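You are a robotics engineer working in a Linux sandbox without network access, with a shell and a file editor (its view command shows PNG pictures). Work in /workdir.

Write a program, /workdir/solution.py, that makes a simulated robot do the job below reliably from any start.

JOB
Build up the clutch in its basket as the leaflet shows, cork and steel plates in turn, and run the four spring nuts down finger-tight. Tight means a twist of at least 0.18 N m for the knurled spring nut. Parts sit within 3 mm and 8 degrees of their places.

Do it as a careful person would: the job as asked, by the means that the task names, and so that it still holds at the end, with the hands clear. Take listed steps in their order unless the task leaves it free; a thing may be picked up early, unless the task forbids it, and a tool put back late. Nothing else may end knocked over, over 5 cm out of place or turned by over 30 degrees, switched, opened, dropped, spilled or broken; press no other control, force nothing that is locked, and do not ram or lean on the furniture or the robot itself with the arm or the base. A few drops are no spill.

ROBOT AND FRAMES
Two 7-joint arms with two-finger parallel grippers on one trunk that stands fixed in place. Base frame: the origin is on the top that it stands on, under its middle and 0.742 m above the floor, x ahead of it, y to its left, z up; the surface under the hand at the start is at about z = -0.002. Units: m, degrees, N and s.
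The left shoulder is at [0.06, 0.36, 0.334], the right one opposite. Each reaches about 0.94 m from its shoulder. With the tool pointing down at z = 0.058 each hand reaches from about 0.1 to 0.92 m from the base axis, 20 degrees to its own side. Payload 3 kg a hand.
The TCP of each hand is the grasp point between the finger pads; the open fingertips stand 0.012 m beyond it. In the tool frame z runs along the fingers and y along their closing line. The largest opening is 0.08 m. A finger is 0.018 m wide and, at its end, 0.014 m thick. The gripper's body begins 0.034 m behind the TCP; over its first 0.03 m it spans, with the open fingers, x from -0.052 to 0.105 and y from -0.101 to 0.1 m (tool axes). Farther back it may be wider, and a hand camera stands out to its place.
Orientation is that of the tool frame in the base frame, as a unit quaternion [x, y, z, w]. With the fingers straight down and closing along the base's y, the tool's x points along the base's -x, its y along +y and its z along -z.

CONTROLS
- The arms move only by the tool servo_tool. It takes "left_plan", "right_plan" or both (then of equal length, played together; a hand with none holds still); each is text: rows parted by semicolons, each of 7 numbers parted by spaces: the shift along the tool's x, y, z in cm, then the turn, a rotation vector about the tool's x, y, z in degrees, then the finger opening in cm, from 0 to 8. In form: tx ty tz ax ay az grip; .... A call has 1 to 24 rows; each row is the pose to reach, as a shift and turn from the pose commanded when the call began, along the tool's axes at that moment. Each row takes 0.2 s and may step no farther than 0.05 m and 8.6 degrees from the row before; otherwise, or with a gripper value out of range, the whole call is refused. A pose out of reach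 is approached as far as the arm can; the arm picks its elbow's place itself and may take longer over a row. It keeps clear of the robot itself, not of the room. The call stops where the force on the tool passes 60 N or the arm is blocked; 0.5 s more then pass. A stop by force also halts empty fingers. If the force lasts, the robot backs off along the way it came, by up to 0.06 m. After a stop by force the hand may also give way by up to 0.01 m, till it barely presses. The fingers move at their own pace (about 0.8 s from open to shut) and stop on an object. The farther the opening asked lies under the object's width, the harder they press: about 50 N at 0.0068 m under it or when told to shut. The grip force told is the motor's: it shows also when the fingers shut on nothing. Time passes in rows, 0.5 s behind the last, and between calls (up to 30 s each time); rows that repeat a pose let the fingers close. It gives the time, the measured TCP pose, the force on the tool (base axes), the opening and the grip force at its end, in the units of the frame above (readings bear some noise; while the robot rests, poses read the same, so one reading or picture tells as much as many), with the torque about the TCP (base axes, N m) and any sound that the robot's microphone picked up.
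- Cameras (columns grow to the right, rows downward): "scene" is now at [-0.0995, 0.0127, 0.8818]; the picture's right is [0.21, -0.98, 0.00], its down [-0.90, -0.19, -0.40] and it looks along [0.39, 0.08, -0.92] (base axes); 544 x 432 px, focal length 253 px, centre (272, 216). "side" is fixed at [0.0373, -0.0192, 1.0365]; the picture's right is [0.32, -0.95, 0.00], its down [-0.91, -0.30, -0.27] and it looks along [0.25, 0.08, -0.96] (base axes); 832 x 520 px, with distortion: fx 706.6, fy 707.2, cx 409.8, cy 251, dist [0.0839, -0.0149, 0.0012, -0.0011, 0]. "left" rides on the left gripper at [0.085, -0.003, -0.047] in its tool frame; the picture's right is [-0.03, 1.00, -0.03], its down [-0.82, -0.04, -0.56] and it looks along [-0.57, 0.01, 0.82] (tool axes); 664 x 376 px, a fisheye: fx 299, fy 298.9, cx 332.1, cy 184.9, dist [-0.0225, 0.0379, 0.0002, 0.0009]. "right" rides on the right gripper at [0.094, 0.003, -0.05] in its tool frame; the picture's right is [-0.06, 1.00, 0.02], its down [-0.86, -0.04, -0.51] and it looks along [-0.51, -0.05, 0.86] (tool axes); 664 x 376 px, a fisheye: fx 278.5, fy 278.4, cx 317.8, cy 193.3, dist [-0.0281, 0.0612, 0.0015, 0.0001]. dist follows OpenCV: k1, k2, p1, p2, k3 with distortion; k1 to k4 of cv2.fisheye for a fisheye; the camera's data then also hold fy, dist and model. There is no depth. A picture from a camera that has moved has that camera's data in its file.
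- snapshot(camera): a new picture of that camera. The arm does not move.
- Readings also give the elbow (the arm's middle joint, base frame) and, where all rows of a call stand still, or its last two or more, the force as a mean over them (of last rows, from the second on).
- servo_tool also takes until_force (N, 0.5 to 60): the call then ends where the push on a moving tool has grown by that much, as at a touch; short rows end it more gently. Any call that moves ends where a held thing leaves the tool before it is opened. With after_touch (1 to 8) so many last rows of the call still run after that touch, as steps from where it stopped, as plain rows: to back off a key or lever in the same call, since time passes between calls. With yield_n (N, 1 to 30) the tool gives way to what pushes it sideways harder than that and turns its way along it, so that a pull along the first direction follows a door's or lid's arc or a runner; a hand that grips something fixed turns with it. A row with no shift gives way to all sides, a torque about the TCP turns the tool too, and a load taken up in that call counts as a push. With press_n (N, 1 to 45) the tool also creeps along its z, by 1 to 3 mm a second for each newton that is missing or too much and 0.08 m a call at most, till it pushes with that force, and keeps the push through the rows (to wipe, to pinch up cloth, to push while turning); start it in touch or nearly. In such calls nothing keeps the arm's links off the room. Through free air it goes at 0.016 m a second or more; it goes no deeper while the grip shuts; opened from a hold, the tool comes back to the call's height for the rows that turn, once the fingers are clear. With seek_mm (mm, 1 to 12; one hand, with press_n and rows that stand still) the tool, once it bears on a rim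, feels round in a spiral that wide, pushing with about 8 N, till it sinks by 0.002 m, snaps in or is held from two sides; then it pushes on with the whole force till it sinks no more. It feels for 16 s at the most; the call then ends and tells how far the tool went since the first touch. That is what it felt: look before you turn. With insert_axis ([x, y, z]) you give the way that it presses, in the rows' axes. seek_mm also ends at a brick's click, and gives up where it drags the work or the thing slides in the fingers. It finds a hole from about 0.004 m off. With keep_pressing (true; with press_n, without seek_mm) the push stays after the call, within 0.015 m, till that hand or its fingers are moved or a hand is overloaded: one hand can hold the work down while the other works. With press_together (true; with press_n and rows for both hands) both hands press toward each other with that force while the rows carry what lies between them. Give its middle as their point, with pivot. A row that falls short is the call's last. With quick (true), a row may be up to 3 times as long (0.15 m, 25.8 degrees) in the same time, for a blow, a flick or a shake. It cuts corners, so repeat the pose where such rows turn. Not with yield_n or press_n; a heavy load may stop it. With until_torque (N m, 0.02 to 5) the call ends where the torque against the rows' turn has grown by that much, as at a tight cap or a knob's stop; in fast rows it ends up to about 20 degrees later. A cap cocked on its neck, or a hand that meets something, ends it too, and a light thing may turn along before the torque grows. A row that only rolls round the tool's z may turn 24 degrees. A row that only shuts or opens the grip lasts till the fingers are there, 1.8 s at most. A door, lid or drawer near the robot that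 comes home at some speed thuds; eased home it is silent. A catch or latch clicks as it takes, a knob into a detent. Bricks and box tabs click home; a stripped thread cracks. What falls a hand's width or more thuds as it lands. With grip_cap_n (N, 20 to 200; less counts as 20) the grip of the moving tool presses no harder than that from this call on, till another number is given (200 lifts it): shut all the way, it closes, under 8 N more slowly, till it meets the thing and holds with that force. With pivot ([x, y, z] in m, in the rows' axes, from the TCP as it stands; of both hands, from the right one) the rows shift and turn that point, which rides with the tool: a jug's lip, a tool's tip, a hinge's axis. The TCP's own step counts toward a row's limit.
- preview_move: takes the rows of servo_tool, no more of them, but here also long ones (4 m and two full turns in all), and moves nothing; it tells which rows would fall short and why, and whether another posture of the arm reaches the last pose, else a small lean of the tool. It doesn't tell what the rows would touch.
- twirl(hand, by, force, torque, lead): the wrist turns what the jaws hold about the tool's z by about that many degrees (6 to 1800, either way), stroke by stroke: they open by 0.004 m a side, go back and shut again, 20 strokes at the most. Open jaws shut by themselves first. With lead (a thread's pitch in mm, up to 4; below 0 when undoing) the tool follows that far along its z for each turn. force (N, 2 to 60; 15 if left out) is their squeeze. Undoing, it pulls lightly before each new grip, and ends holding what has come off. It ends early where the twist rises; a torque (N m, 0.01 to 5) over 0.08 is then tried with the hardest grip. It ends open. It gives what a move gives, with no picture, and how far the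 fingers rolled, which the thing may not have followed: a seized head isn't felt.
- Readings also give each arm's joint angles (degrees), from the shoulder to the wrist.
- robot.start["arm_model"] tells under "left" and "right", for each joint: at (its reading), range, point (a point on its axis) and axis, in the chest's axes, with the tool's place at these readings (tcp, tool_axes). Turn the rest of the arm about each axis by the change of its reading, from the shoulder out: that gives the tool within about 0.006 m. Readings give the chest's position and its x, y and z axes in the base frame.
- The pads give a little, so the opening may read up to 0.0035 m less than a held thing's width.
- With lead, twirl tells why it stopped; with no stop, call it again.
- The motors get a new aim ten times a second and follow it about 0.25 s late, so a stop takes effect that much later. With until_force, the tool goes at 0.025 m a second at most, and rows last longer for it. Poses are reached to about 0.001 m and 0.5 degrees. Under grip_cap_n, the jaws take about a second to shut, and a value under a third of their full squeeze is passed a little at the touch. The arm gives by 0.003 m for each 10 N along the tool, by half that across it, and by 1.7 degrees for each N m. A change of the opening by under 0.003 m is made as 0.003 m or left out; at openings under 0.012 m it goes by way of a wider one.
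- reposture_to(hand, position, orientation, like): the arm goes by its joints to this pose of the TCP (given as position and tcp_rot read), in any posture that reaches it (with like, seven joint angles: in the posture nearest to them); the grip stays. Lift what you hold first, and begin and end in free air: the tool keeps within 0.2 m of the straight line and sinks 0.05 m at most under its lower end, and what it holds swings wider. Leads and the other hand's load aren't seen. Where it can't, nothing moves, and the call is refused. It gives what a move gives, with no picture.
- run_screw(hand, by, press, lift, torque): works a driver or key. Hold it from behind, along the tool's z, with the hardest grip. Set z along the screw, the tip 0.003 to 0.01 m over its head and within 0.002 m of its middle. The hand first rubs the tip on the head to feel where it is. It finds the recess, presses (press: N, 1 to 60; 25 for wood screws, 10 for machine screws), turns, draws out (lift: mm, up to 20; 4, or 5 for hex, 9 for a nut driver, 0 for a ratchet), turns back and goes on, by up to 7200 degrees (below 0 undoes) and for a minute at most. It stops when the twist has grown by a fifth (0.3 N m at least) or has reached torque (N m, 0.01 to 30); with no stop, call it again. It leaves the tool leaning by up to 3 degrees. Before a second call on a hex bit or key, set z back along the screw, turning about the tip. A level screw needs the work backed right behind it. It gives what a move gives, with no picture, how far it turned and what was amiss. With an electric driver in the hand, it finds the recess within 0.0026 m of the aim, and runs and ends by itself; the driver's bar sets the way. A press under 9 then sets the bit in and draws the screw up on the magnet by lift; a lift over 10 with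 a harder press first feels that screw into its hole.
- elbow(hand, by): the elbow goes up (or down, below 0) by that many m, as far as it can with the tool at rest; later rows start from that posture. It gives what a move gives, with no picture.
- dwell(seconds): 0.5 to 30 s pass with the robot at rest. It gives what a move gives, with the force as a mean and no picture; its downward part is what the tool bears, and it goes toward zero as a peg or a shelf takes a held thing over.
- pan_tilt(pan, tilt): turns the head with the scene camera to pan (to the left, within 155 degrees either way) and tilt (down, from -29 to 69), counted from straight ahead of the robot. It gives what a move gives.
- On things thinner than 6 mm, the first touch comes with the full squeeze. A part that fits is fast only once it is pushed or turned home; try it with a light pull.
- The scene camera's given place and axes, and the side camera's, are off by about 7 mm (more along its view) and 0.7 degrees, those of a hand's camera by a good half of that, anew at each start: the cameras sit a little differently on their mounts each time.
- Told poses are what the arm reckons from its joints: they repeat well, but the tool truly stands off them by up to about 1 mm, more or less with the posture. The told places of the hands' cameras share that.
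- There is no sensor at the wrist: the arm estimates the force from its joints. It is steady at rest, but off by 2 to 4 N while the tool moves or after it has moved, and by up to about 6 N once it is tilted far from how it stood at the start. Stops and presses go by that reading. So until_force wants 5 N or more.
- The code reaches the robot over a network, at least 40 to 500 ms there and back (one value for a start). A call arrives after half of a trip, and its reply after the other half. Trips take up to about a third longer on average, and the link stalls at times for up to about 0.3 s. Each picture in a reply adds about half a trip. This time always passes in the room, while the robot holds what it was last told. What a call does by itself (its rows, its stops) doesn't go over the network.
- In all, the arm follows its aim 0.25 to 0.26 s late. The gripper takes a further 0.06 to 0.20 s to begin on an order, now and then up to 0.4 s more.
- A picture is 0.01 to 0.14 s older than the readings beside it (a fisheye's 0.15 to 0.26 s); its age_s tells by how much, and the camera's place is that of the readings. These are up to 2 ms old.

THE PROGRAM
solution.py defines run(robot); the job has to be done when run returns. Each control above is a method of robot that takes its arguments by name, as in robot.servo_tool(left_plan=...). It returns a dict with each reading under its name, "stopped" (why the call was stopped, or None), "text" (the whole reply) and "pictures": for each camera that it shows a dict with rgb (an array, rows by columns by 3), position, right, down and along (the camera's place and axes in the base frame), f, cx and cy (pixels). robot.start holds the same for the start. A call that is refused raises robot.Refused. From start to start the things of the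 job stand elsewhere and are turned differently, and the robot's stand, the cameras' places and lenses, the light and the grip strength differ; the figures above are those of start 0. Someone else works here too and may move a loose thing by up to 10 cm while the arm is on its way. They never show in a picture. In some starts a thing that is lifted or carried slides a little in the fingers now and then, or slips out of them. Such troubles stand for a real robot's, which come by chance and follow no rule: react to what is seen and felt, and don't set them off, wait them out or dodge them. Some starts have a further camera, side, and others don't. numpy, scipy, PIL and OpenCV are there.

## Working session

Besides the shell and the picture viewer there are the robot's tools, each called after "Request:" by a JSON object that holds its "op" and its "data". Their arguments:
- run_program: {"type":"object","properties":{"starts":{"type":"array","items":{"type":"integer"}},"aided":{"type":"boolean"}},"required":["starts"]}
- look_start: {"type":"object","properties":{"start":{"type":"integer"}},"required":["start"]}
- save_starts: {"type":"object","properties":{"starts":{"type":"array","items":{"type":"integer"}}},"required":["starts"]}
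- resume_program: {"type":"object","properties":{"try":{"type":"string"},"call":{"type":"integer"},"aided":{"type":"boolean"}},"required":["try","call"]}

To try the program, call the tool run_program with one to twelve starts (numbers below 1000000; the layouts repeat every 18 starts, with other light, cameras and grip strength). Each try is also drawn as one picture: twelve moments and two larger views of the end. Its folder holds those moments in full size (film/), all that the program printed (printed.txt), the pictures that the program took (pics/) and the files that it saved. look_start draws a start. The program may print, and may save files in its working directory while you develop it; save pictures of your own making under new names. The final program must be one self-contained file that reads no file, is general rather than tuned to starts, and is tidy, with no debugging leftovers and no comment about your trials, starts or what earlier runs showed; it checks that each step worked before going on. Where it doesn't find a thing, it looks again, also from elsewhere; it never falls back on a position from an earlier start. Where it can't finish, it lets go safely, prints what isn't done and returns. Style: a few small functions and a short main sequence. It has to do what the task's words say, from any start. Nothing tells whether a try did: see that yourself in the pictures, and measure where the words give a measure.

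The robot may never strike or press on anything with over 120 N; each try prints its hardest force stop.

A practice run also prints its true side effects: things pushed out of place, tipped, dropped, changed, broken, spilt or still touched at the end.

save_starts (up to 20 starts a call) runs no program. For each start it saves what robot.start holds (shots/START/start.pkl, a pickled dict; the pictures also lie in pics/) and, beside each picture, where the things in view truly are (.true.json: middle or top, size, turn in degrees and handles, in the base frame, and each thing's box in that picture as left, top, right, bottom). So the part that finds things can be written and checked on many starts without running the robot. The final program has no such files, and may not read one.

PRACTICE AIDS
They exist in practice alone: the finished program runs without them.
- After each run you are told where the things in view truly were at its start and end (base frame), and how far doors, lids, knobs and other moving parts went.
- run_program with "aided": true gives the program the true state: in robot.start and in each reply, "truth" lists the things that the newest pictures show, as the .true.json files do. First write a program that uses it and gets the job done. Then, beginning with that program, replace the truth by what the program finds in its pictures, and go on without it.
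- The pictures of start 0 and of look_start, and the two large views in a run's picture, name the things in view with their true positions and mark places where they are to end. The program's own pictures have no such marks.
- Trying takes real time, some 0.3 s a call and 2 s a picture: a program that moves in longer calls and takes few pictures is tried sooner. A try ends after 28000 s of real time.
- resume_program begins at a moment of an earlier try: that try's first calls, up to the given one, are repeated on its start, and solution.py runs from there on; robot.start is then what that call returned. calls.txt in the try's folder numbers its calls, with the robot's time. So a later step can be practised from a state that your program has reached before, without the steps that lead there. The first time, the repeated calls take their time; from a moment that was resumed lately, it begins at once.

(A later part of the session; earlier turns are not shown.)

```bash
cd /workdir; cat > stats.py <<'E'
import pickle, json, glob, os
import numpy as np
def things(i):
    seen={}
    for f in glob.glob(f'shots/{i}/pics/*.true.json'):
        for t in json.load(open(f))['things']:
            seen[(t['name'],tuple(t['centre']))]=t
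    return [seen[k] for k in sorted(seen)]
if __name__=='__main__':
  for i in sorted(int(d) for d in os.listdir('shots')):
    s=pickle.load(open(f'shots/{i}/start.pkl','rb'))
    T=things(i)
    print('---',i,list(s['pictures']),len(T),[t['size'][0] for t in T if 'cork' in t['name']][:1],[(t['centre'],t['size'],t['yaw']) for t in T if 'leaf' in t['name']])
    print('    ',' '.join(f"{t['name'].split()[-1][:3]}({t['centre'][0]:.2f},{t['centre'][1]:.2f}{',T%d'%t['tilt'] if t['tilt'] else ''})" for t in T if t['size'][0]<0.05 or t['tilt']))
E
python stats.py
```

```text
--- 0 ['scene', 'right', 'left', 'side'] 16 [0.111] [([0.572, 0.084, 0.138], [0.445, 0.204, 0.281], -91.0)]
     but(0.42,0.06) spr(0.17,0.08) spr(0.23,-0.33) spr(0.32,0.12) spr(0.41,-0.01) nut(0.13,-0.20) nut(0.37,-0.07) nut(0.39,0.15) nut(0.44,0.12)
--- 1 ['scene', 'right', 'left', 'side'] 16 [0.113] [([0.579, 0.094, 0.122], [0.391, 0.179, 0.247], -87.0)]
     but(0.44,-0.05,T180) spr(0.15,-0.12) spr(0.29,-0.15) spr(0.34,0.04) spr(0.40,0.11) nut(0.22,-0.07) nut(0.33,-0.07) nut(0.42,-0.02) nut(0.51,-0.23)
--- 2 ['scene', 'right', 'left', 'side'] 16 [0.113] [([0.591, -0.082, 0.129], [0.429, 0.197, 0.271], -95.0)]
     but(0.07,-0.12) spr(0.13,0.06) spr(0.15,-0.04) spr(0.30,-0.18) spr(0.46,-0.19) nut(0.34,0.11) nut(0.36,0.02) nut(0.39,-0.38) nut(0.41,-0.04)
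--- 3 ['scene', 'right', 'left', 'side'] 16 [0.12] [([0.61, 0.054, 0.134], [0.434, 0.199, 0.274], -87.0)]
     but(0.42,-0.02) spr(0.20,-0.17) spr(0.28,-0.11) spr(0.39,0.10) spr(0.53,-0.23) nut(0.21,-0.00) nut(0.35,0.03) nut(0.47,-0.10) nut(0.48,-0.31)
--- 4 ['scene', 'right', 'left', 'side'] 16 [0.112] [([0.604, -0.051, 0.135], [0.438, 0.201, 0.277], -98.0)]
     but(0.41,0.03) spr(0.18,-0.05) spr(0.24,-0.38) spr(0.29,-0.09) spr(0.39,-0.23,T90) nut(0.14,-0.16) nut(0.15,-0.00) nut(0.15,0.10) nut(0.16,-0.20)
--- 5 ['scene', 'right', 'left', 'side'] 16 [0.112] [([0.619, 0.004, 0.128], [0.413, 0.189, 0.261], -86.0)]
     but(0.22,-0.21) spr(0.43,-0.08) spr(0.47,-0.13) spr(0.53,-0.26) spr(0.53,-0.36) nut(0.25,0.04) nut(0.37,0.05) nut(0.38,-0.00) nut(0.44,0.02)
--- 6 ['scene', 'right', 'left', 'side'] 16 [0.118] [([0.641, 0.012, 0.134], [0.446, 0.204, 0.282], -89.0)]
     but(0.46,-0.06) spr(0.21,-0.10) spr(0.31,-0.13) spr(0.34,-0.09) spr(0.40,-0.17) nut(0.19,0.06) nut(0.21,-0.15) nut(0.23,0.02) nut(0.46,0.04)
--- 7 ['scene', 'right', 'left', 'side'] 16 [0.114] [([0.586, 0.077, 0.125], [0.428, 0.196, 0.27], -91.0)]
     but(0.31,0.02) spr(0.20,-0.31) spr(0.26,-0.07) spr(0.46,0.02) spr(0.47,-0.03) nut(0.17,-0.08) nut(0.33,0.12) nut(0.39,0.13) nut(0.39,0.09)
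--- 8 ['scene', 'right', 'left', 'side'] 16 [0.118] [([0.602, -0.018, 0.12], [0.389, 0.178, 0.246], -100.0)]
     but(0.46,-0.10) spr(0.34,-0.38) spr(0.38,0.06) spr(0.39,0.02) spr(0.47,-0.25) nut(0.17,0.10) nut(0.20,0.02) nut(0.32,-0.21) nut(0.37,-0.06)
--- 9 ['scene', 'right', 'left', 'side'] 16 [0.111] [([0.631, 0.018, 0.124], [0.393, 0.18, 0.249], -91.0)]
     but(0.22,-0.11) spr(0.17,-0.19) spr(0.20,-0.01) spr(0.26,-0.04) spr(0.47,0.05) nut(0.17,-0.06) nut(0.17,-0.15) nut(0.43,-0.11) nut(0.53,-0.20)
--- 10 ['scene', 'right', 'left', 'side'] 16 [0.119] [([0.609, 0.103, 0.122], [0.414, 0.19, 0.262], -85.0)]
     but(0.22,-0.17) spr(0.16,0.06) spr(0.33,-0.33) spr(0.35,-0.07) spr(0.46,0.12) nut(0.15,0.23) nut(0.19,-0.08) nut(0.30,0.00) nut(0.37,0.04)
--- 11 ['scene', 'right', 'left', 'side'] 16 [0.111] [([0.604, 0.105, 0.141], [0.45, 0.206, 0.284], -89.0)]
     but(0.49,-0.20) spr(0.16,-0.00) spr(0.23,0.00) spr(0.27,-0.11) spr(0.38,0.16) nut(0.18,-0.10) nut(0.27,-0.15) nut(0.35,0.01) nut(0.41,-0.07)
--- 12 ['scene', 'right', 'left', 'side'] 16 [0.12] [([0.614, -0.001, 0.126], [0.407, 0.186, 0.257], -90.0)]
     but(0.32,-0.12) spr(0.19,0.02) spr(0.22,0.10,T90) spr(0.26,-0.04) spr(0.41,-0.11) nut(0.20,-0.04) nut(0.28,0.11) nut(0.43,-0.36) nut(0.45,-0.05)
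--- 13 ['scene', 'right', 'left', 'side'] 16 [0.115] [([0.58, 0.078, 0.121], [0.409, 0.187, 0.258], -94.0)]
     but(0.32,-0.15) spr(0.14,-0.04) spr(0.15,0.03) spr(0.21,-0.01) spr(0.45,0.07) nut(0.19,0.05) nut(0.27,-0.08) nut(0.39,-0.06) nut(0.43,0.12)
--- 14 ['scene', 'right', 'left', 'side'] 16 [0.119] [([0.63, 0.105, 0.118], [0.392, 0.18, 0.248], -96.0)]
     but(0.21,0.20) spr(0.17,-0.04) spr(0.25,-0.26) spr(0.34,-0.06) spr(0.45,0.04) nut(0.27,0.07) nut(0.41,-0.28) nut(0.43,0.09) nut(0.52,-0.14)
--- 15 ['scene', 'right', 'left', 'side'] 16 [0.118] [([0.586, 0.047, 0.126], [0.414, 0.19, 0.262], -94.0)]
     but(0.29,-0.15) spr(0.14,-0.14) spr(0.29,0.17,T90) spr(0.34,0.12) spr(0.49,-0.23) nut(0.16,0.19) nut(0.16,-0.03) nut(0.16,0.06) nut(0.28,-0.31)
--- 16 ['scene', 'right', 'left', 'side'] 16 [0.112] [([0.626, 0.007, 0.12], [0.398, 0.183, 0.252], -95.0)]
     but(0.37,-0.06) spr(0.25,0.11) spr(0.35,-0.14) spr(0.37,-0.03) spr(0.49,0.07) nut(0.17,-0.12) nut(0.20,0.08) nut(0.30,-0.17) nut(0.54,-0.22)
--- 17 ['scene', 'right', 'left', 'side'] 16 [0.116] [([0.609, 0.038, 0.13], [0.433, 0.199, 0.274], -96.0)]
     but(0.36,0.01) spr(0.21,0.01) spr(0.30,-0.18,T90) spr(0.35,0.08) spr(0.41,0.02) nut(0.18,0.07) nut(0.23,-0.36) nut(0.30,-0.04) nut(0.41,-0.35)
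--- 18 ['scene', 'right', 'left', 'side'] 16 [0.111] [([0.572, 0.084, 0.138], [0.445, 0.204, 0.281], -91.0)]
     but(0.42,0.06) spr(0.17,0.08) spr(0.23,-0.33) spr(0.32,0.12) spr(0.41,-0.01) nut(0.13,-0.20) nut(0.37,-0.07) nut(0.39,0.15) nut(0.44,0.12)
--- 19 ['scene', 'right', 'left', 'side'] 16 [0.113] [([0.579, 0.094, 0.122], [0.391, 0.179, 0.247], -87.0)]
     but(0.44,-0.04,T180) spr(0.29,-0.15) spr(0.34,0.04) spr(0.40,0.11) nut(0.22,-0.07) nut(0.33,-0.07) nut(0.42,-0.02) nut(0.51,-0.23)
--- 20 ['scene', 'right', 'left', 'side'] 16 [0.113] [([0.591, -0.082, 0.129], [0.429, 0.197, 0.271], -95.0)]
     but(0.07,-0.12) spr(0.13,0.06) spr(0.15,-0.04) spr(0.30,-0.18) spr(0.46,-0.19) nut(0.34,0.11) nut(0.36,0.02) nut(0.39,-0.38) nut(0.41,-0.04)
--- 21 ['scene', 'right', 'left', 'side'] 16 [0.12] [([0.61, 0.054, 0.134], [0.434, 0.199, 0.274], -87.0)]
     but(0.42,-0.02) spr(0.20,-0.17) spr(0.28,-0.11) spr(0.39,0.10) spr(0.53,-0.23) nut(0.21,-0.00) nut(0.35,0.03) nut(0.47,-0.10) nut(0.48,-0.31)
--- 22 ['scene', 'right', 'left', 'side'] 16 [0.112] [([0.604, -0.051, 0.135], [0.438, 0.201, 0.277], -98.0)]
     but(0.41,0.03) spr(0.18,-0.05) spr(0.24,-0.38) spr(0.29,-0.09) spr(0.39,-0.23,T90) nut(0.14,-0.16) nut(0.15,-0.00) nut(0.15,0.10) nut(0.16,-0.20)
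--- 23 ['scene', 'right', 'left', 'side'] 16 [0.112] [([0.619, 0.004, 0.128], [0.413, 0.189, 0.261], -86.0)]
     but(0.22,-0.21) spr(0.43,-0.08) spr(0.47,-0.13) spr(0.53,-0.26) spr(0.53,-0.36) nut(0.25,0.04) nut(0.37,0.05) nut(0.38,-0.00) nut(0.44,0.02)
--- 24 ['scene', 'right', 'left', 'side'] 16 [0.118] [([0.641, 0.013, 0.134], [0.446, 0.204, 0.282], -89.0)]
     but(0.46,-0.06) spr(0.21,-0.10) spr(0.31,-0.13) spr(0.34,-0.09) spr(0.40,-0.17) nut(0.19,0.06) nut(0.21,-0.15) nut(0.23,0.02) nut(0.46,0.04)
--- 25 ['scene', 'right', 'left', 'side'] 16 [0.114] [([0.586, 0.077, 0.125], [0.428, 0.196, 0.27], -91.0)]
     but(0.31,0.02) spr(0.20,-0.31) spr(0.26,-0.07) spr(0.46,0.02) spr(0.47,-0.03) nut(0.17,-0.08) nut(0.33,0.12) nut(0.39,0.13) nut(0.39,0.09)
--- 26 ['scene', 'right', 'left', 'side'] 16 [0.118] [([0.602, -0.018, 0.12], [0.389, 0.178, 0.246], -100.0)]
     but(0.46,-0.10) spr(0.34,-0.38) spr(0.38,0.06) spr(0.39,0.02) spr(0.47,-0.25) nut(0.17,0.10) nut(0.20,0.02) nut(0.32,-0.21) nut(0.37,-0.06)
--- 27 ['scene', 'right', 'left', 'side'] 16 [0.111] [([0.631, 0.018, 0.124], [0.393, 0.18, 0.249], -91.0)]
     but(0.22,-0.11) spr(0.17,-0.19) spr(0.20,-0.01) spr(0.26,-0.04) spr(0.47,0.05) nut(0.17,-0.06) nut(0.17,-0.15) nut(0.43,-0.11) nut(0.53,-0.20)
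--- 28 ['scene', 'right', 'left', 'side'] 16 [0.119] [([0.609, 0.103, 0.122], [0.414, 0.19, 0.262], -85.0)]
     but(0.22,-0.17) spr(0.16,0.06) spr(0.33,-0.33) spr(0.35,-0.07) spr(0.46,0.12) nut(0.15,0.23) nut(0.19,-0.08) nut(0.30,0.00) nut(0.37,0.04)
--- 29 ['scene', 'right', 'left', 'side'] 16 [0.111] [([0.604, 0.105, 0.141], [0.45, 0.206, 0.284], -89.0)]
     but(0.49,-0.20) spr(0.16,-0.00) spr(0.23,0.00) spr(0.27,-0.11) spr(0.38,0.16) nut(0.18,-0.10) nut(0.27,-0.15) nut(0.35,0.01) nut(0.41,-0.07)
--- 30 ['scene', 'right', 'left', 'side'] 16 [0.12] [([0.614, -0.001, 0.126], [0.407, 0.186, 0.257], -90.0)]
     but(0.32,-0.12) spr(0.19,0.02) spr(0.22,0.10,T90) spr(0.26,-0.04) spr(0.41,-0.11) nut(0.20,-0.04) nut(0.43,-0.36) nut(0.45,-0.05)
--- 31 ['scene', 'right', 'left', 'side'] 16 [0.115] [([0.58, 0.078, 0.121], [0.409, 0.187, 0.258], -94.0)]
     but(0.32,-0.15) spr(0.14,-0.04) spr(0.15,0.03) spr(0.21,-0.01) spr(0.45,0.07) nut(0.19,0.05) nut(0.27,-0.08) nut(0.39,-0.06) nut(0.43,0.12)
--- 32 ['scene', 'right', 'left', 'side'] 16 [0.119] [([0.63, 0.105, 0.118], [0.392, 0.18, 0.248], -96.0)]
     but(0.21,0.20) spr(0.17,-0.04) spr(0.25,-0.26) spr(0.34,-0.06) spr(0.45,0.04) nut(0.27,0.07) nut(0.41,-0.28) nut(0.43,0.09) nut(0.52,-0.14)
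--- 33 ['scene', 'right', 'left', 'side'] 16 [0.118] [([0.586, 0.047, 0.126], [0.414, 0.19, 0.262], -94.0)]
     but(0.29,-0.15) spr(0.14,-0.14) spr(0.29,0.17,T90) spr(0.34,0.12) spr(0.49,-0.23) nut(0.16,0.19) nut(0.16,-0.03) nut(0.16,0.06) nut(0.28,-0.31)
--- 34 ['scene', 'right', 'left', 'side'] 16 [0.112] [([0.626, 0.007, 0.12], [0.398, 0.183, 0.252], -95.0)]
     but(0.37,-0.06) spr(0.25,0.11) spr(0.35,-0.14) spr(0.37,-0.03) spr(0.49,0.07) nut(0.17,-0.12) nut(0.20,0.08) nut(0.30,-0.17) nut(0.54,-0.21)
--- 35 ['scene', 'right', 'left', 'side'] 16 [0.116] [([0.609, 0.038, 0.13], [0.433, 0.199, 0.274], -96.0)]
     but(0.36,0.00) spr(0.21,0.01) spr(0.30,-0.18,T90) spr(0.35,0.08) spr(0.41,0.02) nut(0.18,0.07) nut(0.23,-0.36) nut(0.30,-0.04) nut(0.41,-0.36)
--- 36 ['scene', 'right', 'left', 'side'] 16 [0.111] [([0.572, 0.084, 0.138], [0.445, 0.204, 0.281], -91.0)]
     but(0.42,0.06) spr(0.17,0.08) spr(0.23,-0.33) spr(0.32,0.12) spr(0.41,-0.01) nut(0.13,-0.20) nut(0.37,-0.07) nut(0.39,0.15) nut(0.44,0.12)
--- 37 ['scene', 'right', 'left', 'side'] 16 [0.113] [([0.579, 0.094, 0.122], [0.391, 0.179, 0.247], -87.0)]
     but(0.43,-0.05,T90) spr(0.29,-0.15) spr(0.34,0.04) spr(0.40,0.11) nut(0.22,-0.07) nut(0.33,-0.07) nut(0.42,-0.02) nut(0.51,-0.23)
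```

```bash
cd /workdir; mkdir -p dev; cat > dev/base0.py <<'E'
import pickle, time
import numpy as np, cv2
from scipy.spatial.transform import Rotation as Rot

def down(yaw=0.0, pitch=0.0):
    return (Rot.from_euler('z', yaw, degrees=True) * Rot.from_euler('y', 180 + pitch, degrees=True)).as_matrix()

class Arm:
    def __init__(s, robot, side):
        s.robot, s.side = robot, side
        s.read(robot.start); s.grip = s.width
    def read(s, r):
        s.r = r
        s.p = np.array(r[s.side + '_position']); s.R = Rot.from_quat(r[s.side + '_tcp_rot']).as_matrix()
        s.width = r[s.side + '_grip_width']; s.force = np.array(r[s.side + '_ft_force'])
        return r
    def rows(s, p, R, grip, step=0.045, turn=8.0):
        d = s.R.T @ (np.array(p) - s.p); w = Rot.from_matrix(s.R.T @ R).as_rotvec(degrees=True)
        n = int(max(1, np.ceil(np.linalg.norm(d) / step), np.ceil(np.linalg.norm(w) / turn)))
        return [[*(d * 100 * k / n), *(w * k / n), grip * 100] for k in range(1, n + 1)]
    def play(s, rows, **kw):
        return s.read(s.robot.servo_tool(**{s.side + '_plan': '; '.join(' '.join('%.4f' % v for v in r) for r in rows)}, **kw))
    def move(s, p, R=None, grip=None, step=0.045, **kw):
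        R = s.R if R is None else R
        if grip is not None: s.grip = grip
        for _ in range(6):
            rows = s.rows(p, R, s.grip, step)
            r = s.play(rows[:24], **kw)
            if len(rows) <= 24 or r['stopped']: break
        print(s.side, 'move', np.round(p, 4), 'err', np.round((s.p - p) * 1000, 1), np.round(Rot.from_matrix(s.R @ R.T).as_rotvec(degrees=True), 2), 'F', s.force, 'w', s.width, 't', r['time'], r['stopped'], list(r.get('pictures', {})))
        return r
    def snap(s, name=None):
        r = s.robot.snapshot(camera=s.side)
        pic = r['pictures'][s.side]
        if name: pickle.dump(dict(pic=pic, p=s.p, R=s.R, truth=r.get('truth')), open(name + '.pkl', 'wb'))
        return pic
E
cat dev/base0.py > solution.py; cat >> solution.py <<'E'
def run(robot):
    L, R = Arm(robot, 'left'), Arm(robot, 'right')
    r=R.move([0.40, -0.35, 0.33], down()); print(r['text']); print(r.keys())
    L.move([0.42, 0.2, 0.36], down())
    L.move([0.46, 0.18, 0.30], down(0,-15)); L.snap('leaf1')
    L.move([0.46, 0.0, 0.30], down(0,-15)); L.snap('leaf2')
    L.move([0.43, 0.0, 0.16], down(0,-15)); L.snap('leaf3')
    L.move([0.43, 0.18, 0.16], down(0,-15)); L.snap('leaf4')
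    L.move([0.33, 0.07, 0.20], down(0,30)); L.snap('b1')
    L.move([0.27, 0.07, 0.10], down(0,0)); L.snap('b2')
    L.move([0.35, 0.07, 0.15], down(0,35)); L.snap('b3')
    L.move([0.33, 0.25, 0.13], down(0,35)); L.snap('c1')
    L.move([0.39, 0.25, 0.08], down(0,0)); L.snap('p1')
    L.move([0.40, 0.09, 0.06], down(0,0)); L.snap('n1')
    L.move([0.35, 0.3, 0.3], down(0,0))
    R.move([0.34, -0.24, 0.13], down(0,35)); R.snap('s1')
    R.move([0.39, -0.05, 0.06], down(0,0)); R.snap('n2')
    r=robot.snapshot(camera='right'); print(r['text'], r.keys())
E
```

```text
(no output)
```

Request:
{"op": "run_program", "data": {"starts": [0], "aided": true}}

```text
start 0: the program ran to its end; ended at 36 s after 28 calls; force stops 0; side effects: none; picture: runs/003_start0/film.png
truly, at the start (base frame, m): cork-lined plate middle [0.244, 0.252, 0.019], turned -91.0 degrees; toothed steel plate middle [0.251, -0.239, 0.018], turned -81.0 degrees; cork-lined plate middle [0.251, 0.387, 0.019], turned -85.0 degrees; toothed steel plate middle [0.362, -0.244, 0.018], turned -106.0 degrees; cork-lined plate middle [0.385, 0.37, 0.019], turned -89.0 degrees; pressure plate middle [0.376, 0.251, 0.025], turned -94.0 degrees; brass thrust button middle [0.424, 0.056, 0.008], turned 25.0 degrees; clutch spring middle [0.315, 0.118, 0.008], turned 43.0 degrees; clutch spring middle [0.165, 0.083, 0.008], turned 96.0 degrees; clutch spring middle [0.407, -0.006, 0.008], turned 95.0 degrees; clutch spring middle [0.228, -0.325, 0.008], turned -78.0 degrees; knurled spring nut middle [0.386, 0.147, 0.004], turned 120.0 degrees; knurled spring nut middle [0.131, -0.199, 0.004], turned 5.0 degrees; knurled spring nut middle [0.439, 0.12, 0.004], turned 47.0 degrees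; knurled spring nut middle [0.373, -0.075, 0.018], turned -105.0 degrees; clutch pack leaflet middle [0.572, 0.084, 0.138], turned -91.0 degrees
truly, at the end (base frame, m): cork-lined plate middle [0.244, 0.252, 0.019], turned -91.0 degrees; toothed steel plate middle [0.251, -0.239, 0.018], turned -81.0 degrees; cork-lined plate middle [0.251, 0.387, 0.019], turned -85.0 degrees; toothed steel plate middle [0.362, -0.244, 0.018], turned -106.0 degrees; cork-lined plate middle [0.385, 0.37, 0.019], turned -89.0 degrees; pressure plate middle [0.376, 0.251, 0.025], turned -94.0 degrees; brass thrust button middle [0.424, 0.056, 0.008], turned 25.0 degrees; clutch spring middle [0.315, 0.118, 0.008], turned 43.0 degrees; clutch spring middle [0.165, 0.083, 0.008], turned 96.0 degrees; clutch spring middle [0.407, -0.006, 0.008], turned 95.0 degrees; clutch spring middle [0.228, -0.325, 0.008], turned -78.0 degrees; knurled spring nut middle [0.386, 0.147, 0.004], turned 120.0 degrees; knurled spring nut middle [0.131, -0.199, 0.004], turned 5.0 degrees; knurled spring nut middle [0.439, 0.12, 0.004], turned 47.0 degrees; knurled spring nut middle [0.373, -0.075, 0.018], turned -105.0 degrees; clutch pack leaflet middle [0.572, 0.084, 0.138], turned -91.0 degrees
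 -0.3503, 0.3299]
right_tcp_rot: [-0.001, 1.0, 0.002, 0.0]
right_ft_force: [-1.7, 0.8, -1.0]
right_moment: [0.03, -0.08, -0.03]
right_grip_width: 0.08
right_grip_force: 0.0
right_joint angles: [7.7, -38.1, -5.7, 154.3, -3.7, 63.6, 4.7]
right_elbow: [-0.0679, -0.386, 0.6331]
right joints allow a turn about the tool's z of: [170.0, -270.0]
chest position: [0.0001, -0.0, 0.334]
chest axes: [[1.0, -0.0001, 0.0], [0.0001, 1.0, 0.0], [0.0, 0.0, 1.0]]
head pan, tilt: [12.0, 66.7]
dict_keys(['stopped', 'text', 'time', 'left_position', 'left_tcp_rot', 'left_ft_force', 'left_moment', 'left_grip_width', 'left_grip_force', 'left_joint angles', 'left_elbow', 'right_position', 'right_tcp_rot', 'right_ft_force', 'right_moment', 'right_grip_width', 'right_grip_force', 'right_joint angles', 'right_elbow', "right joints allow a turn about the tool's z of", 'chest position', 'chest axes', 'head pan, tilt', 'truth', 'pictures'])
left move [0.42 0.2  0.36] err [0.2 0.6 0.1] [-0.    0.    0.11] F [-0.2 -0.1 -0.7] w 0.08 t 4.2 None []
left move [0.46 0.18 0.3 ] err [ 0.3 -0.1 -0.5] [ 0.03  0.05 -0.23] F [-3.6  0.2 -0.7] w 0.08 t 6.2 None []
left move [0.46 0.   0.3 ] err [-0.9 -0.7  0.5] [0.1  0.07 0.13] F [-3.2  0.  -1.2] w 0.08 t 8.2 None []
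left move [0.43 0.   0.16] err [ 0.9  0.5 -0.9] [-0.11 -0.06 -0.01] F [-2.4 -0.9 -0.4] w 0.08 t 10.4 None []
left move [0.43 0.18 0.16] err [ 0.2 -0.9  1.3] [-0.11  0.05 -0.01] F [-2.6 -0.5 -1.8] w 0.08 t 13.2 None []
left move [0.33 0.07 0.2 ] err [-0.3 -1.  -0.6] [ 0.08 -0.34 -0.14] F [ 2.2  0.5 -0.3] w 0.08 t 15.6 None []
left move [0.27 0.07 0.1 ] err [-0.1  0.6  0.7] [0.23 0.11 0.  ] F [ 0.7  0.8 -0.2] w 0.08 t 17.7 None []
left move [0.35 0.07 0.15] err [ 0.1  0.3 -0.7] [-0.29  0.02 -0.15] F [ 1.8 -1.  -1. ] w 0.08 t 20.1 None []
left move [0.33 0.25 0.13] err [-1.   0.3  0.9] [-0.26  0.17  0.32] F [2.1 1.  0. ] w 0.08 t 22.2 None []
left move [0.39 0.25 0.08] err [-0.9  1.1 -0.5] [ 0.34  0.   -0.11] F [0.9 1.7 0.6] w 0.08 t 25.2 None []
left move [0.4  0.09 0.06] err [ 0.9 -0.7  0.4] [0.11 0.   0.11] F [-1.4 -0.2 -1.5] w 0.08 t 28.0 None []
left move [0.35 0.3  0.3 ] err [ 0.4  1.3 -1.1] [-0.   -0.11  0.11] F [ 0.1 -0.1 -1.2] w 0.08 t 30.9 None []
right move [ 0.34 -0.24  0.13] err [ 0.3 -0.3 -0.5] [-0.36  0.17 -0.01] F [-0.2  0.6 -0.7] w 0.08 t 33.1 None []
right move [ 0.39 -0.05  0.06] err [ 0.6 -0.8  1.1] [0.23 0.11 0.  ] F [ 0.   0.8 -0.6] w 0.08 t 35.3 None []
taken dict_keys(['stopped', 'text', 'taken', 'truth', 'pictures'])
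```

```bash
cd /workdir; ls runs/003_start0 runs/003_start0/*/; cat runs/003_start0/calls.txt | cut -c1-200 | head -8; cat > dev/mont.py <<'E'
import sys,pickle,cv2,numpy as np
def load(f):
    if f.endswith('.pkl'): return pickle.load(open(f,'rb'))['pic']['rgb'][:,:,::-1].copy()
    return cv2.imread(f)
def montage(ims,cols,scale=1.0,rot=False):
    ims=[cv2.resize(i[::-1,::-1] if rot else i,None,fx=scale,fy=scale,interpolation=cv2.INTER_CUBIC if scale>1 else cv2.INTER_AREA) for i in ims]
    h=max(i.shape[0] for i in ims); w=max(i.shape[1] for i in ims)
    ims=[np.pad(i,((0,h-i.shape[0]),(0,w-i.shape[1]),(0,0))) for i in ims]
    while len(ims)%cols: ims.append(ims[0]*0)
    return np.vstack([np.hstack(ims[k:k+cols]) for k in range(0,len(ims),cols)])
if __name__=='__main__':
    out,cols,scale,rot=sys.argv[1:5]
    cv2.imwrite(out,montage([load(f) for f in sys.argv[5:]],int(cols),float(scale),int(rot)))
E
python dev/mont.py v/a.png 2 1.4 1 runs/003_start0/leaf{1,2,4,3}.pkl;python dev/mont.py v/b.png 2 1.3 1 runs/003_start0/{b1,b2,b3,c1,p1,n1,s1,n2}.pkl
```

```text
runs/003_start0:
b1.pkl
b2.pkl
b3.pkl
c1.pkl
calls.txt
film
film.png
leaf1.pkl
leaf2.pkl
leaf3.pkl
leaf4.pkl
n1.pkl
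n2.pkl
p1.pkl
pics
printed.txt
s1.pkl
solution.py

runs/003_start0/film/:
00_0s.png
01_6s.png
02_6s.png
03_13s.png
04_20s.png
05_20s.png
06_25s.png
07_25s.png
08_31s.png
09_36s.png
10_36s.png
11_36s.png

runs/003_start0/pics/:
000_left.json
000_left.png
000_right.json
000_right.png
000_scene.json
000_scene.png
000_side.json
000_side.png
005_left.json
005_left.png
007_left.json
007_left.png
009_left.json
009_left.png
012_left.json
012_left.png
014_left.json
014_left.png
016_left.json
016_left.png
019_left.json
019_left.png
021_left.json
021_left.png
024_left.json
024_left.png
026_left.json
026_left.png
030_right.json
030_right.png
032_right.json
032_right.png
033_right.json
033_right.png
1 1.7 s servo_tool
2 4.2 s servo_tool
3 6.2 s servo_tool
4 6.5 s snapshot
5 8.2 s servo_tool
6 8.7 s snapshot
7 10.4 s servo_tool
8 10.7 s snapshot
```

View /workdir/v/a.png

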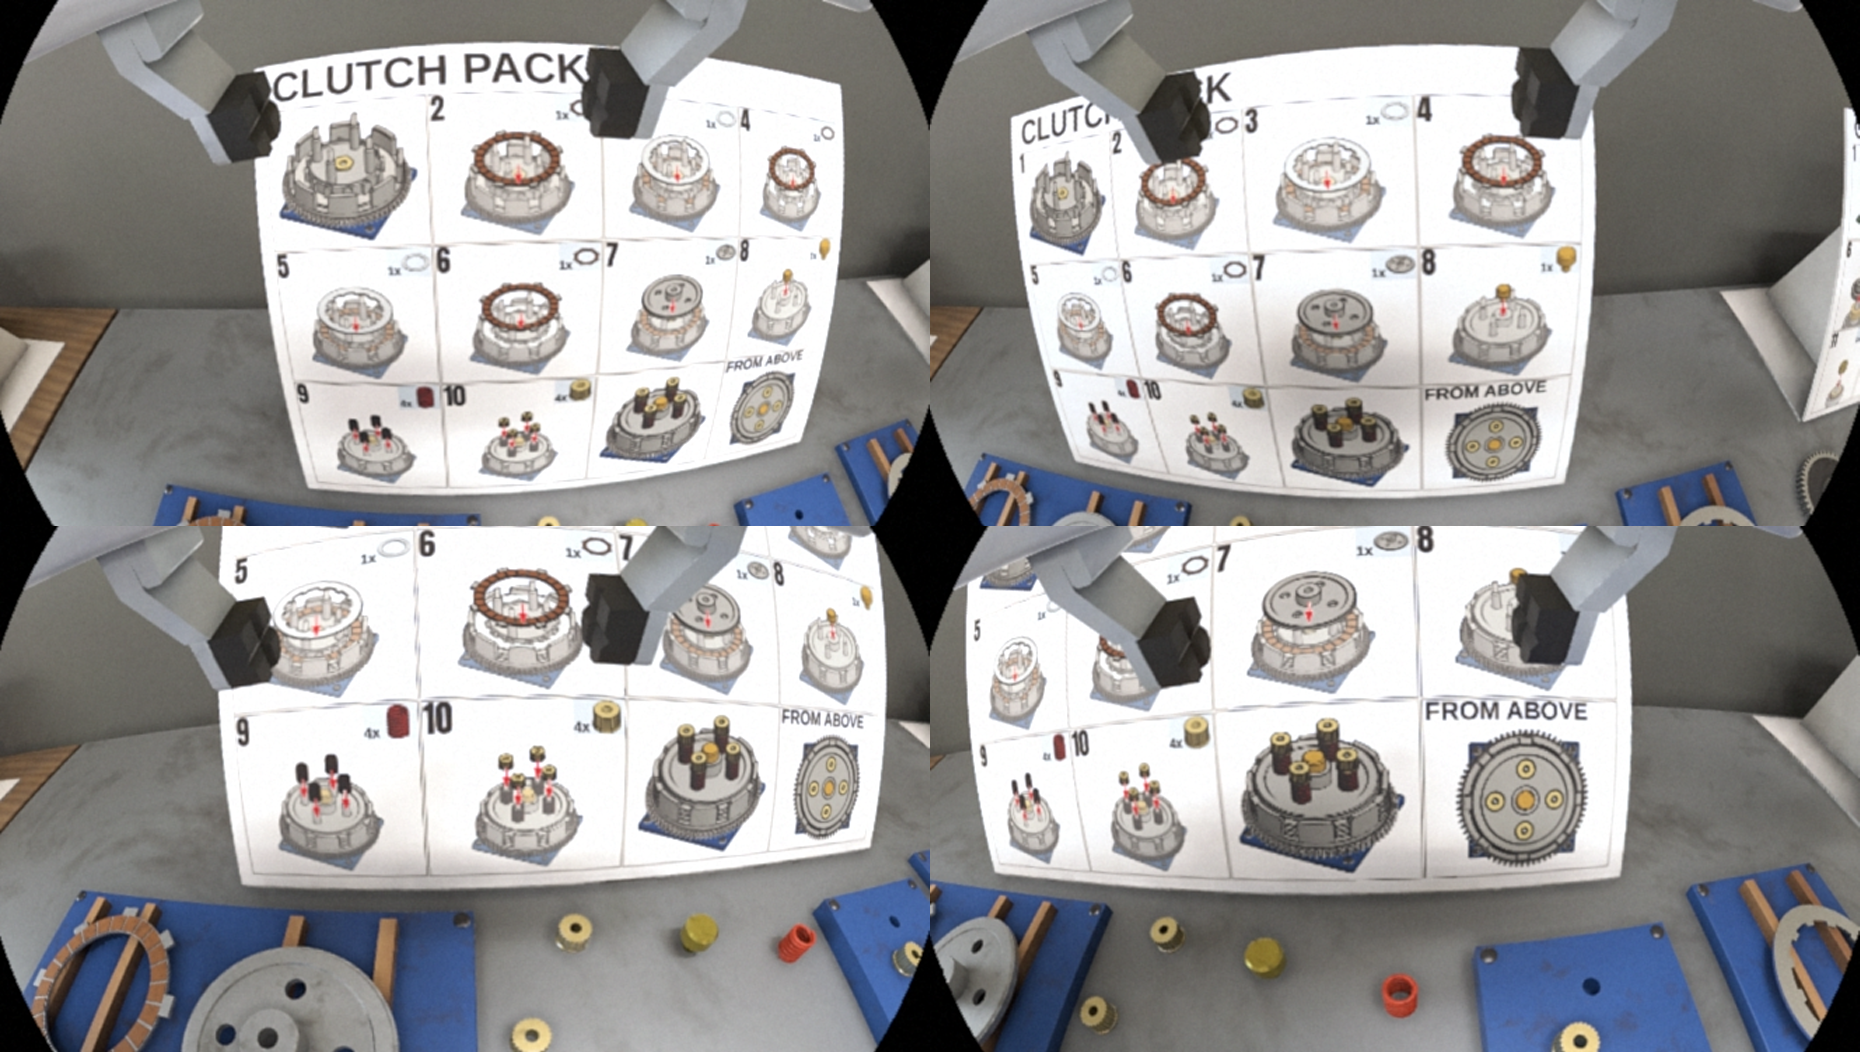

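View /workdir/v/b.png

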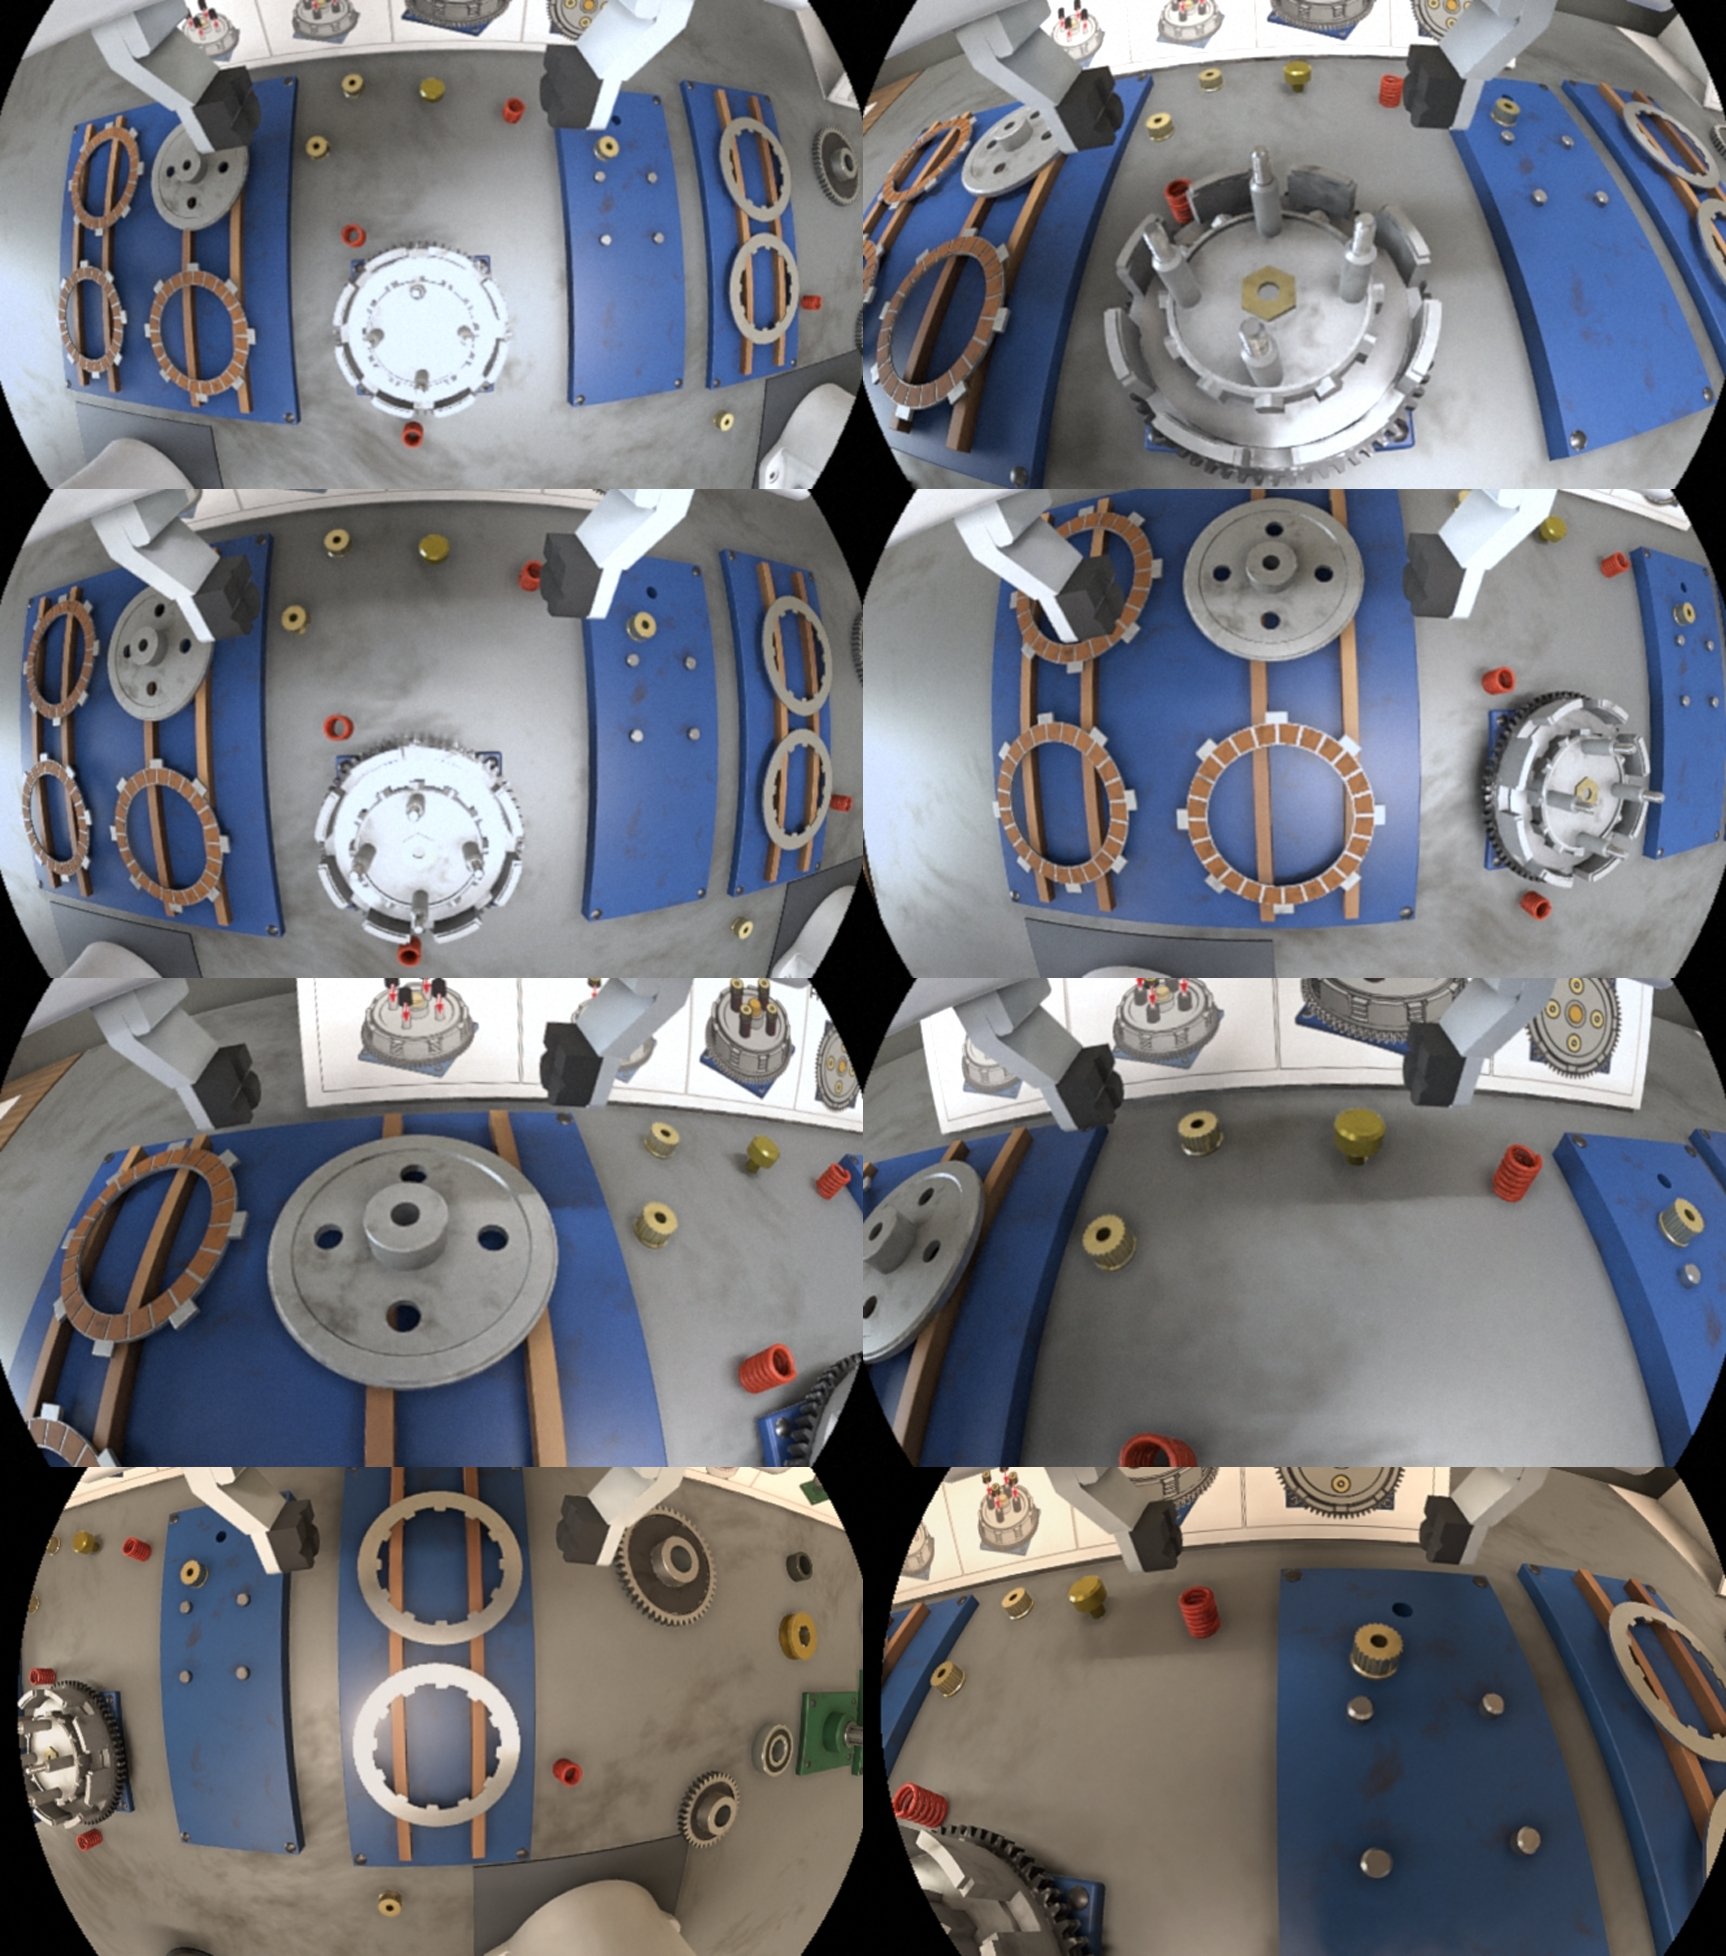

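```bash
cd /workdir; cat dev/base0.py > solution.py; cat >> solution.py <<'E'
def look(A, target, dist, yaw, pitch, name, grip=None):
    R = down(yaw, pitch)
    cam = np.array([0.088,0,-0.048]); along=np.array([-0.45,0,0.89])
    p = np.array(target) - R@(cam+dist*along)
    A.move(p,R,grip); A.snap(name)
def run(robot):
    L, R = Arm(robot, 'left'), Arm(robot, 'right')
    R.move([0.40, -0.40, 0.33], down())
    L.move([0.35, 0.2, 0.36], down())
    B=[0.25,0.075,0.03]
    k=0
    for yaw,pitch,d in [(0,0,.28),(0,20,.22),(-45,10,.22),(-90,0,.22),(-135,0,.22),(-135,0,.15),(-90,0,.15),(-68,10,.14),(-45,0,.15),(-22,0,.14),(0,0,.15),(0,10,.13),(0,20,.12),(0,-20,.2),(45,0,.15),(90,0,.15),(90,10,.22),(45,-10,.22)]:
        look(L,B,d,yaw,pitch,'b%02d'%k); k+=1
    # low side views
    L.move([0.25,0.14,0.2],down(-90,0))
    L.move([0.25,0.13,0.13],down(-90,-30)); L.snap('b18')
    L.move([0.25,0.16,0.115],down(-90,-30)); L.snap('b19')
    L.move([0.25,0.17,0.2],down(-90,0))
    L.move([0.25,0.17,0.045],down(-90,0)); L.snap('b20')
    L.move([0.25,0.13,0.065],down(-90,0)); L.snap('b21')
    L.move([0.25,0.17,0.15],down(0,0))
    look(L,[0.244,0.252,0.02],.12,0,15,'c0')
    look(L,[0.376,0.251,0.02],.13,0,15,'p0')
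    look(L,[0.376,0.251,0.02],.14,-60,0,'p1')
    L.move([0.376,0.251,0.045],down(0,0)); L.snap('p2')
    L.move([0.376,0.251,0.1],down(0,0))
    L.move([0.40,0.056,0.1],down(0,0))
    L.move([0.42,0.056,0.035],down(0,0)); L.snap('t0')
    L.move([0.40,0.056,0.1],down(0,0))
    for g in (0.04,0.02,0.0):
        L.move([0.40,0.056,0.1],down(0,0),g); L.snap('g%02d'%(g*1000))
    L.move([0.33,0.05,0.25],down(-90,0),0.02)
    R.move([0.33,-0.09,0.20],down(0,0),0.02); L.snap('f0')
    R.move([0.33,-0.07,0.19],down(90,0),0.02); L.snap('f1')
    L.move([0.33,0.05,0.25],down(-90,0),0.08);L.snap('f2')
    robot.snapshot(camera='side')
E
sed -i 's/R.move(\[0.33,-0.09,0.20\],down(0,0),0.02)/R.move([0.33,-0.13,0.20],down(0,0),0.02)/; s/R.move(\[0.33,-0.07,0.19\],down(90,0),0.02)/R.move([0.33,-0.15,0.19],down(90,0),0.02);R.move([0.33,-0.09,0.19],down(90,0),0.02)/' solution.py
```

```text
(no output)
```

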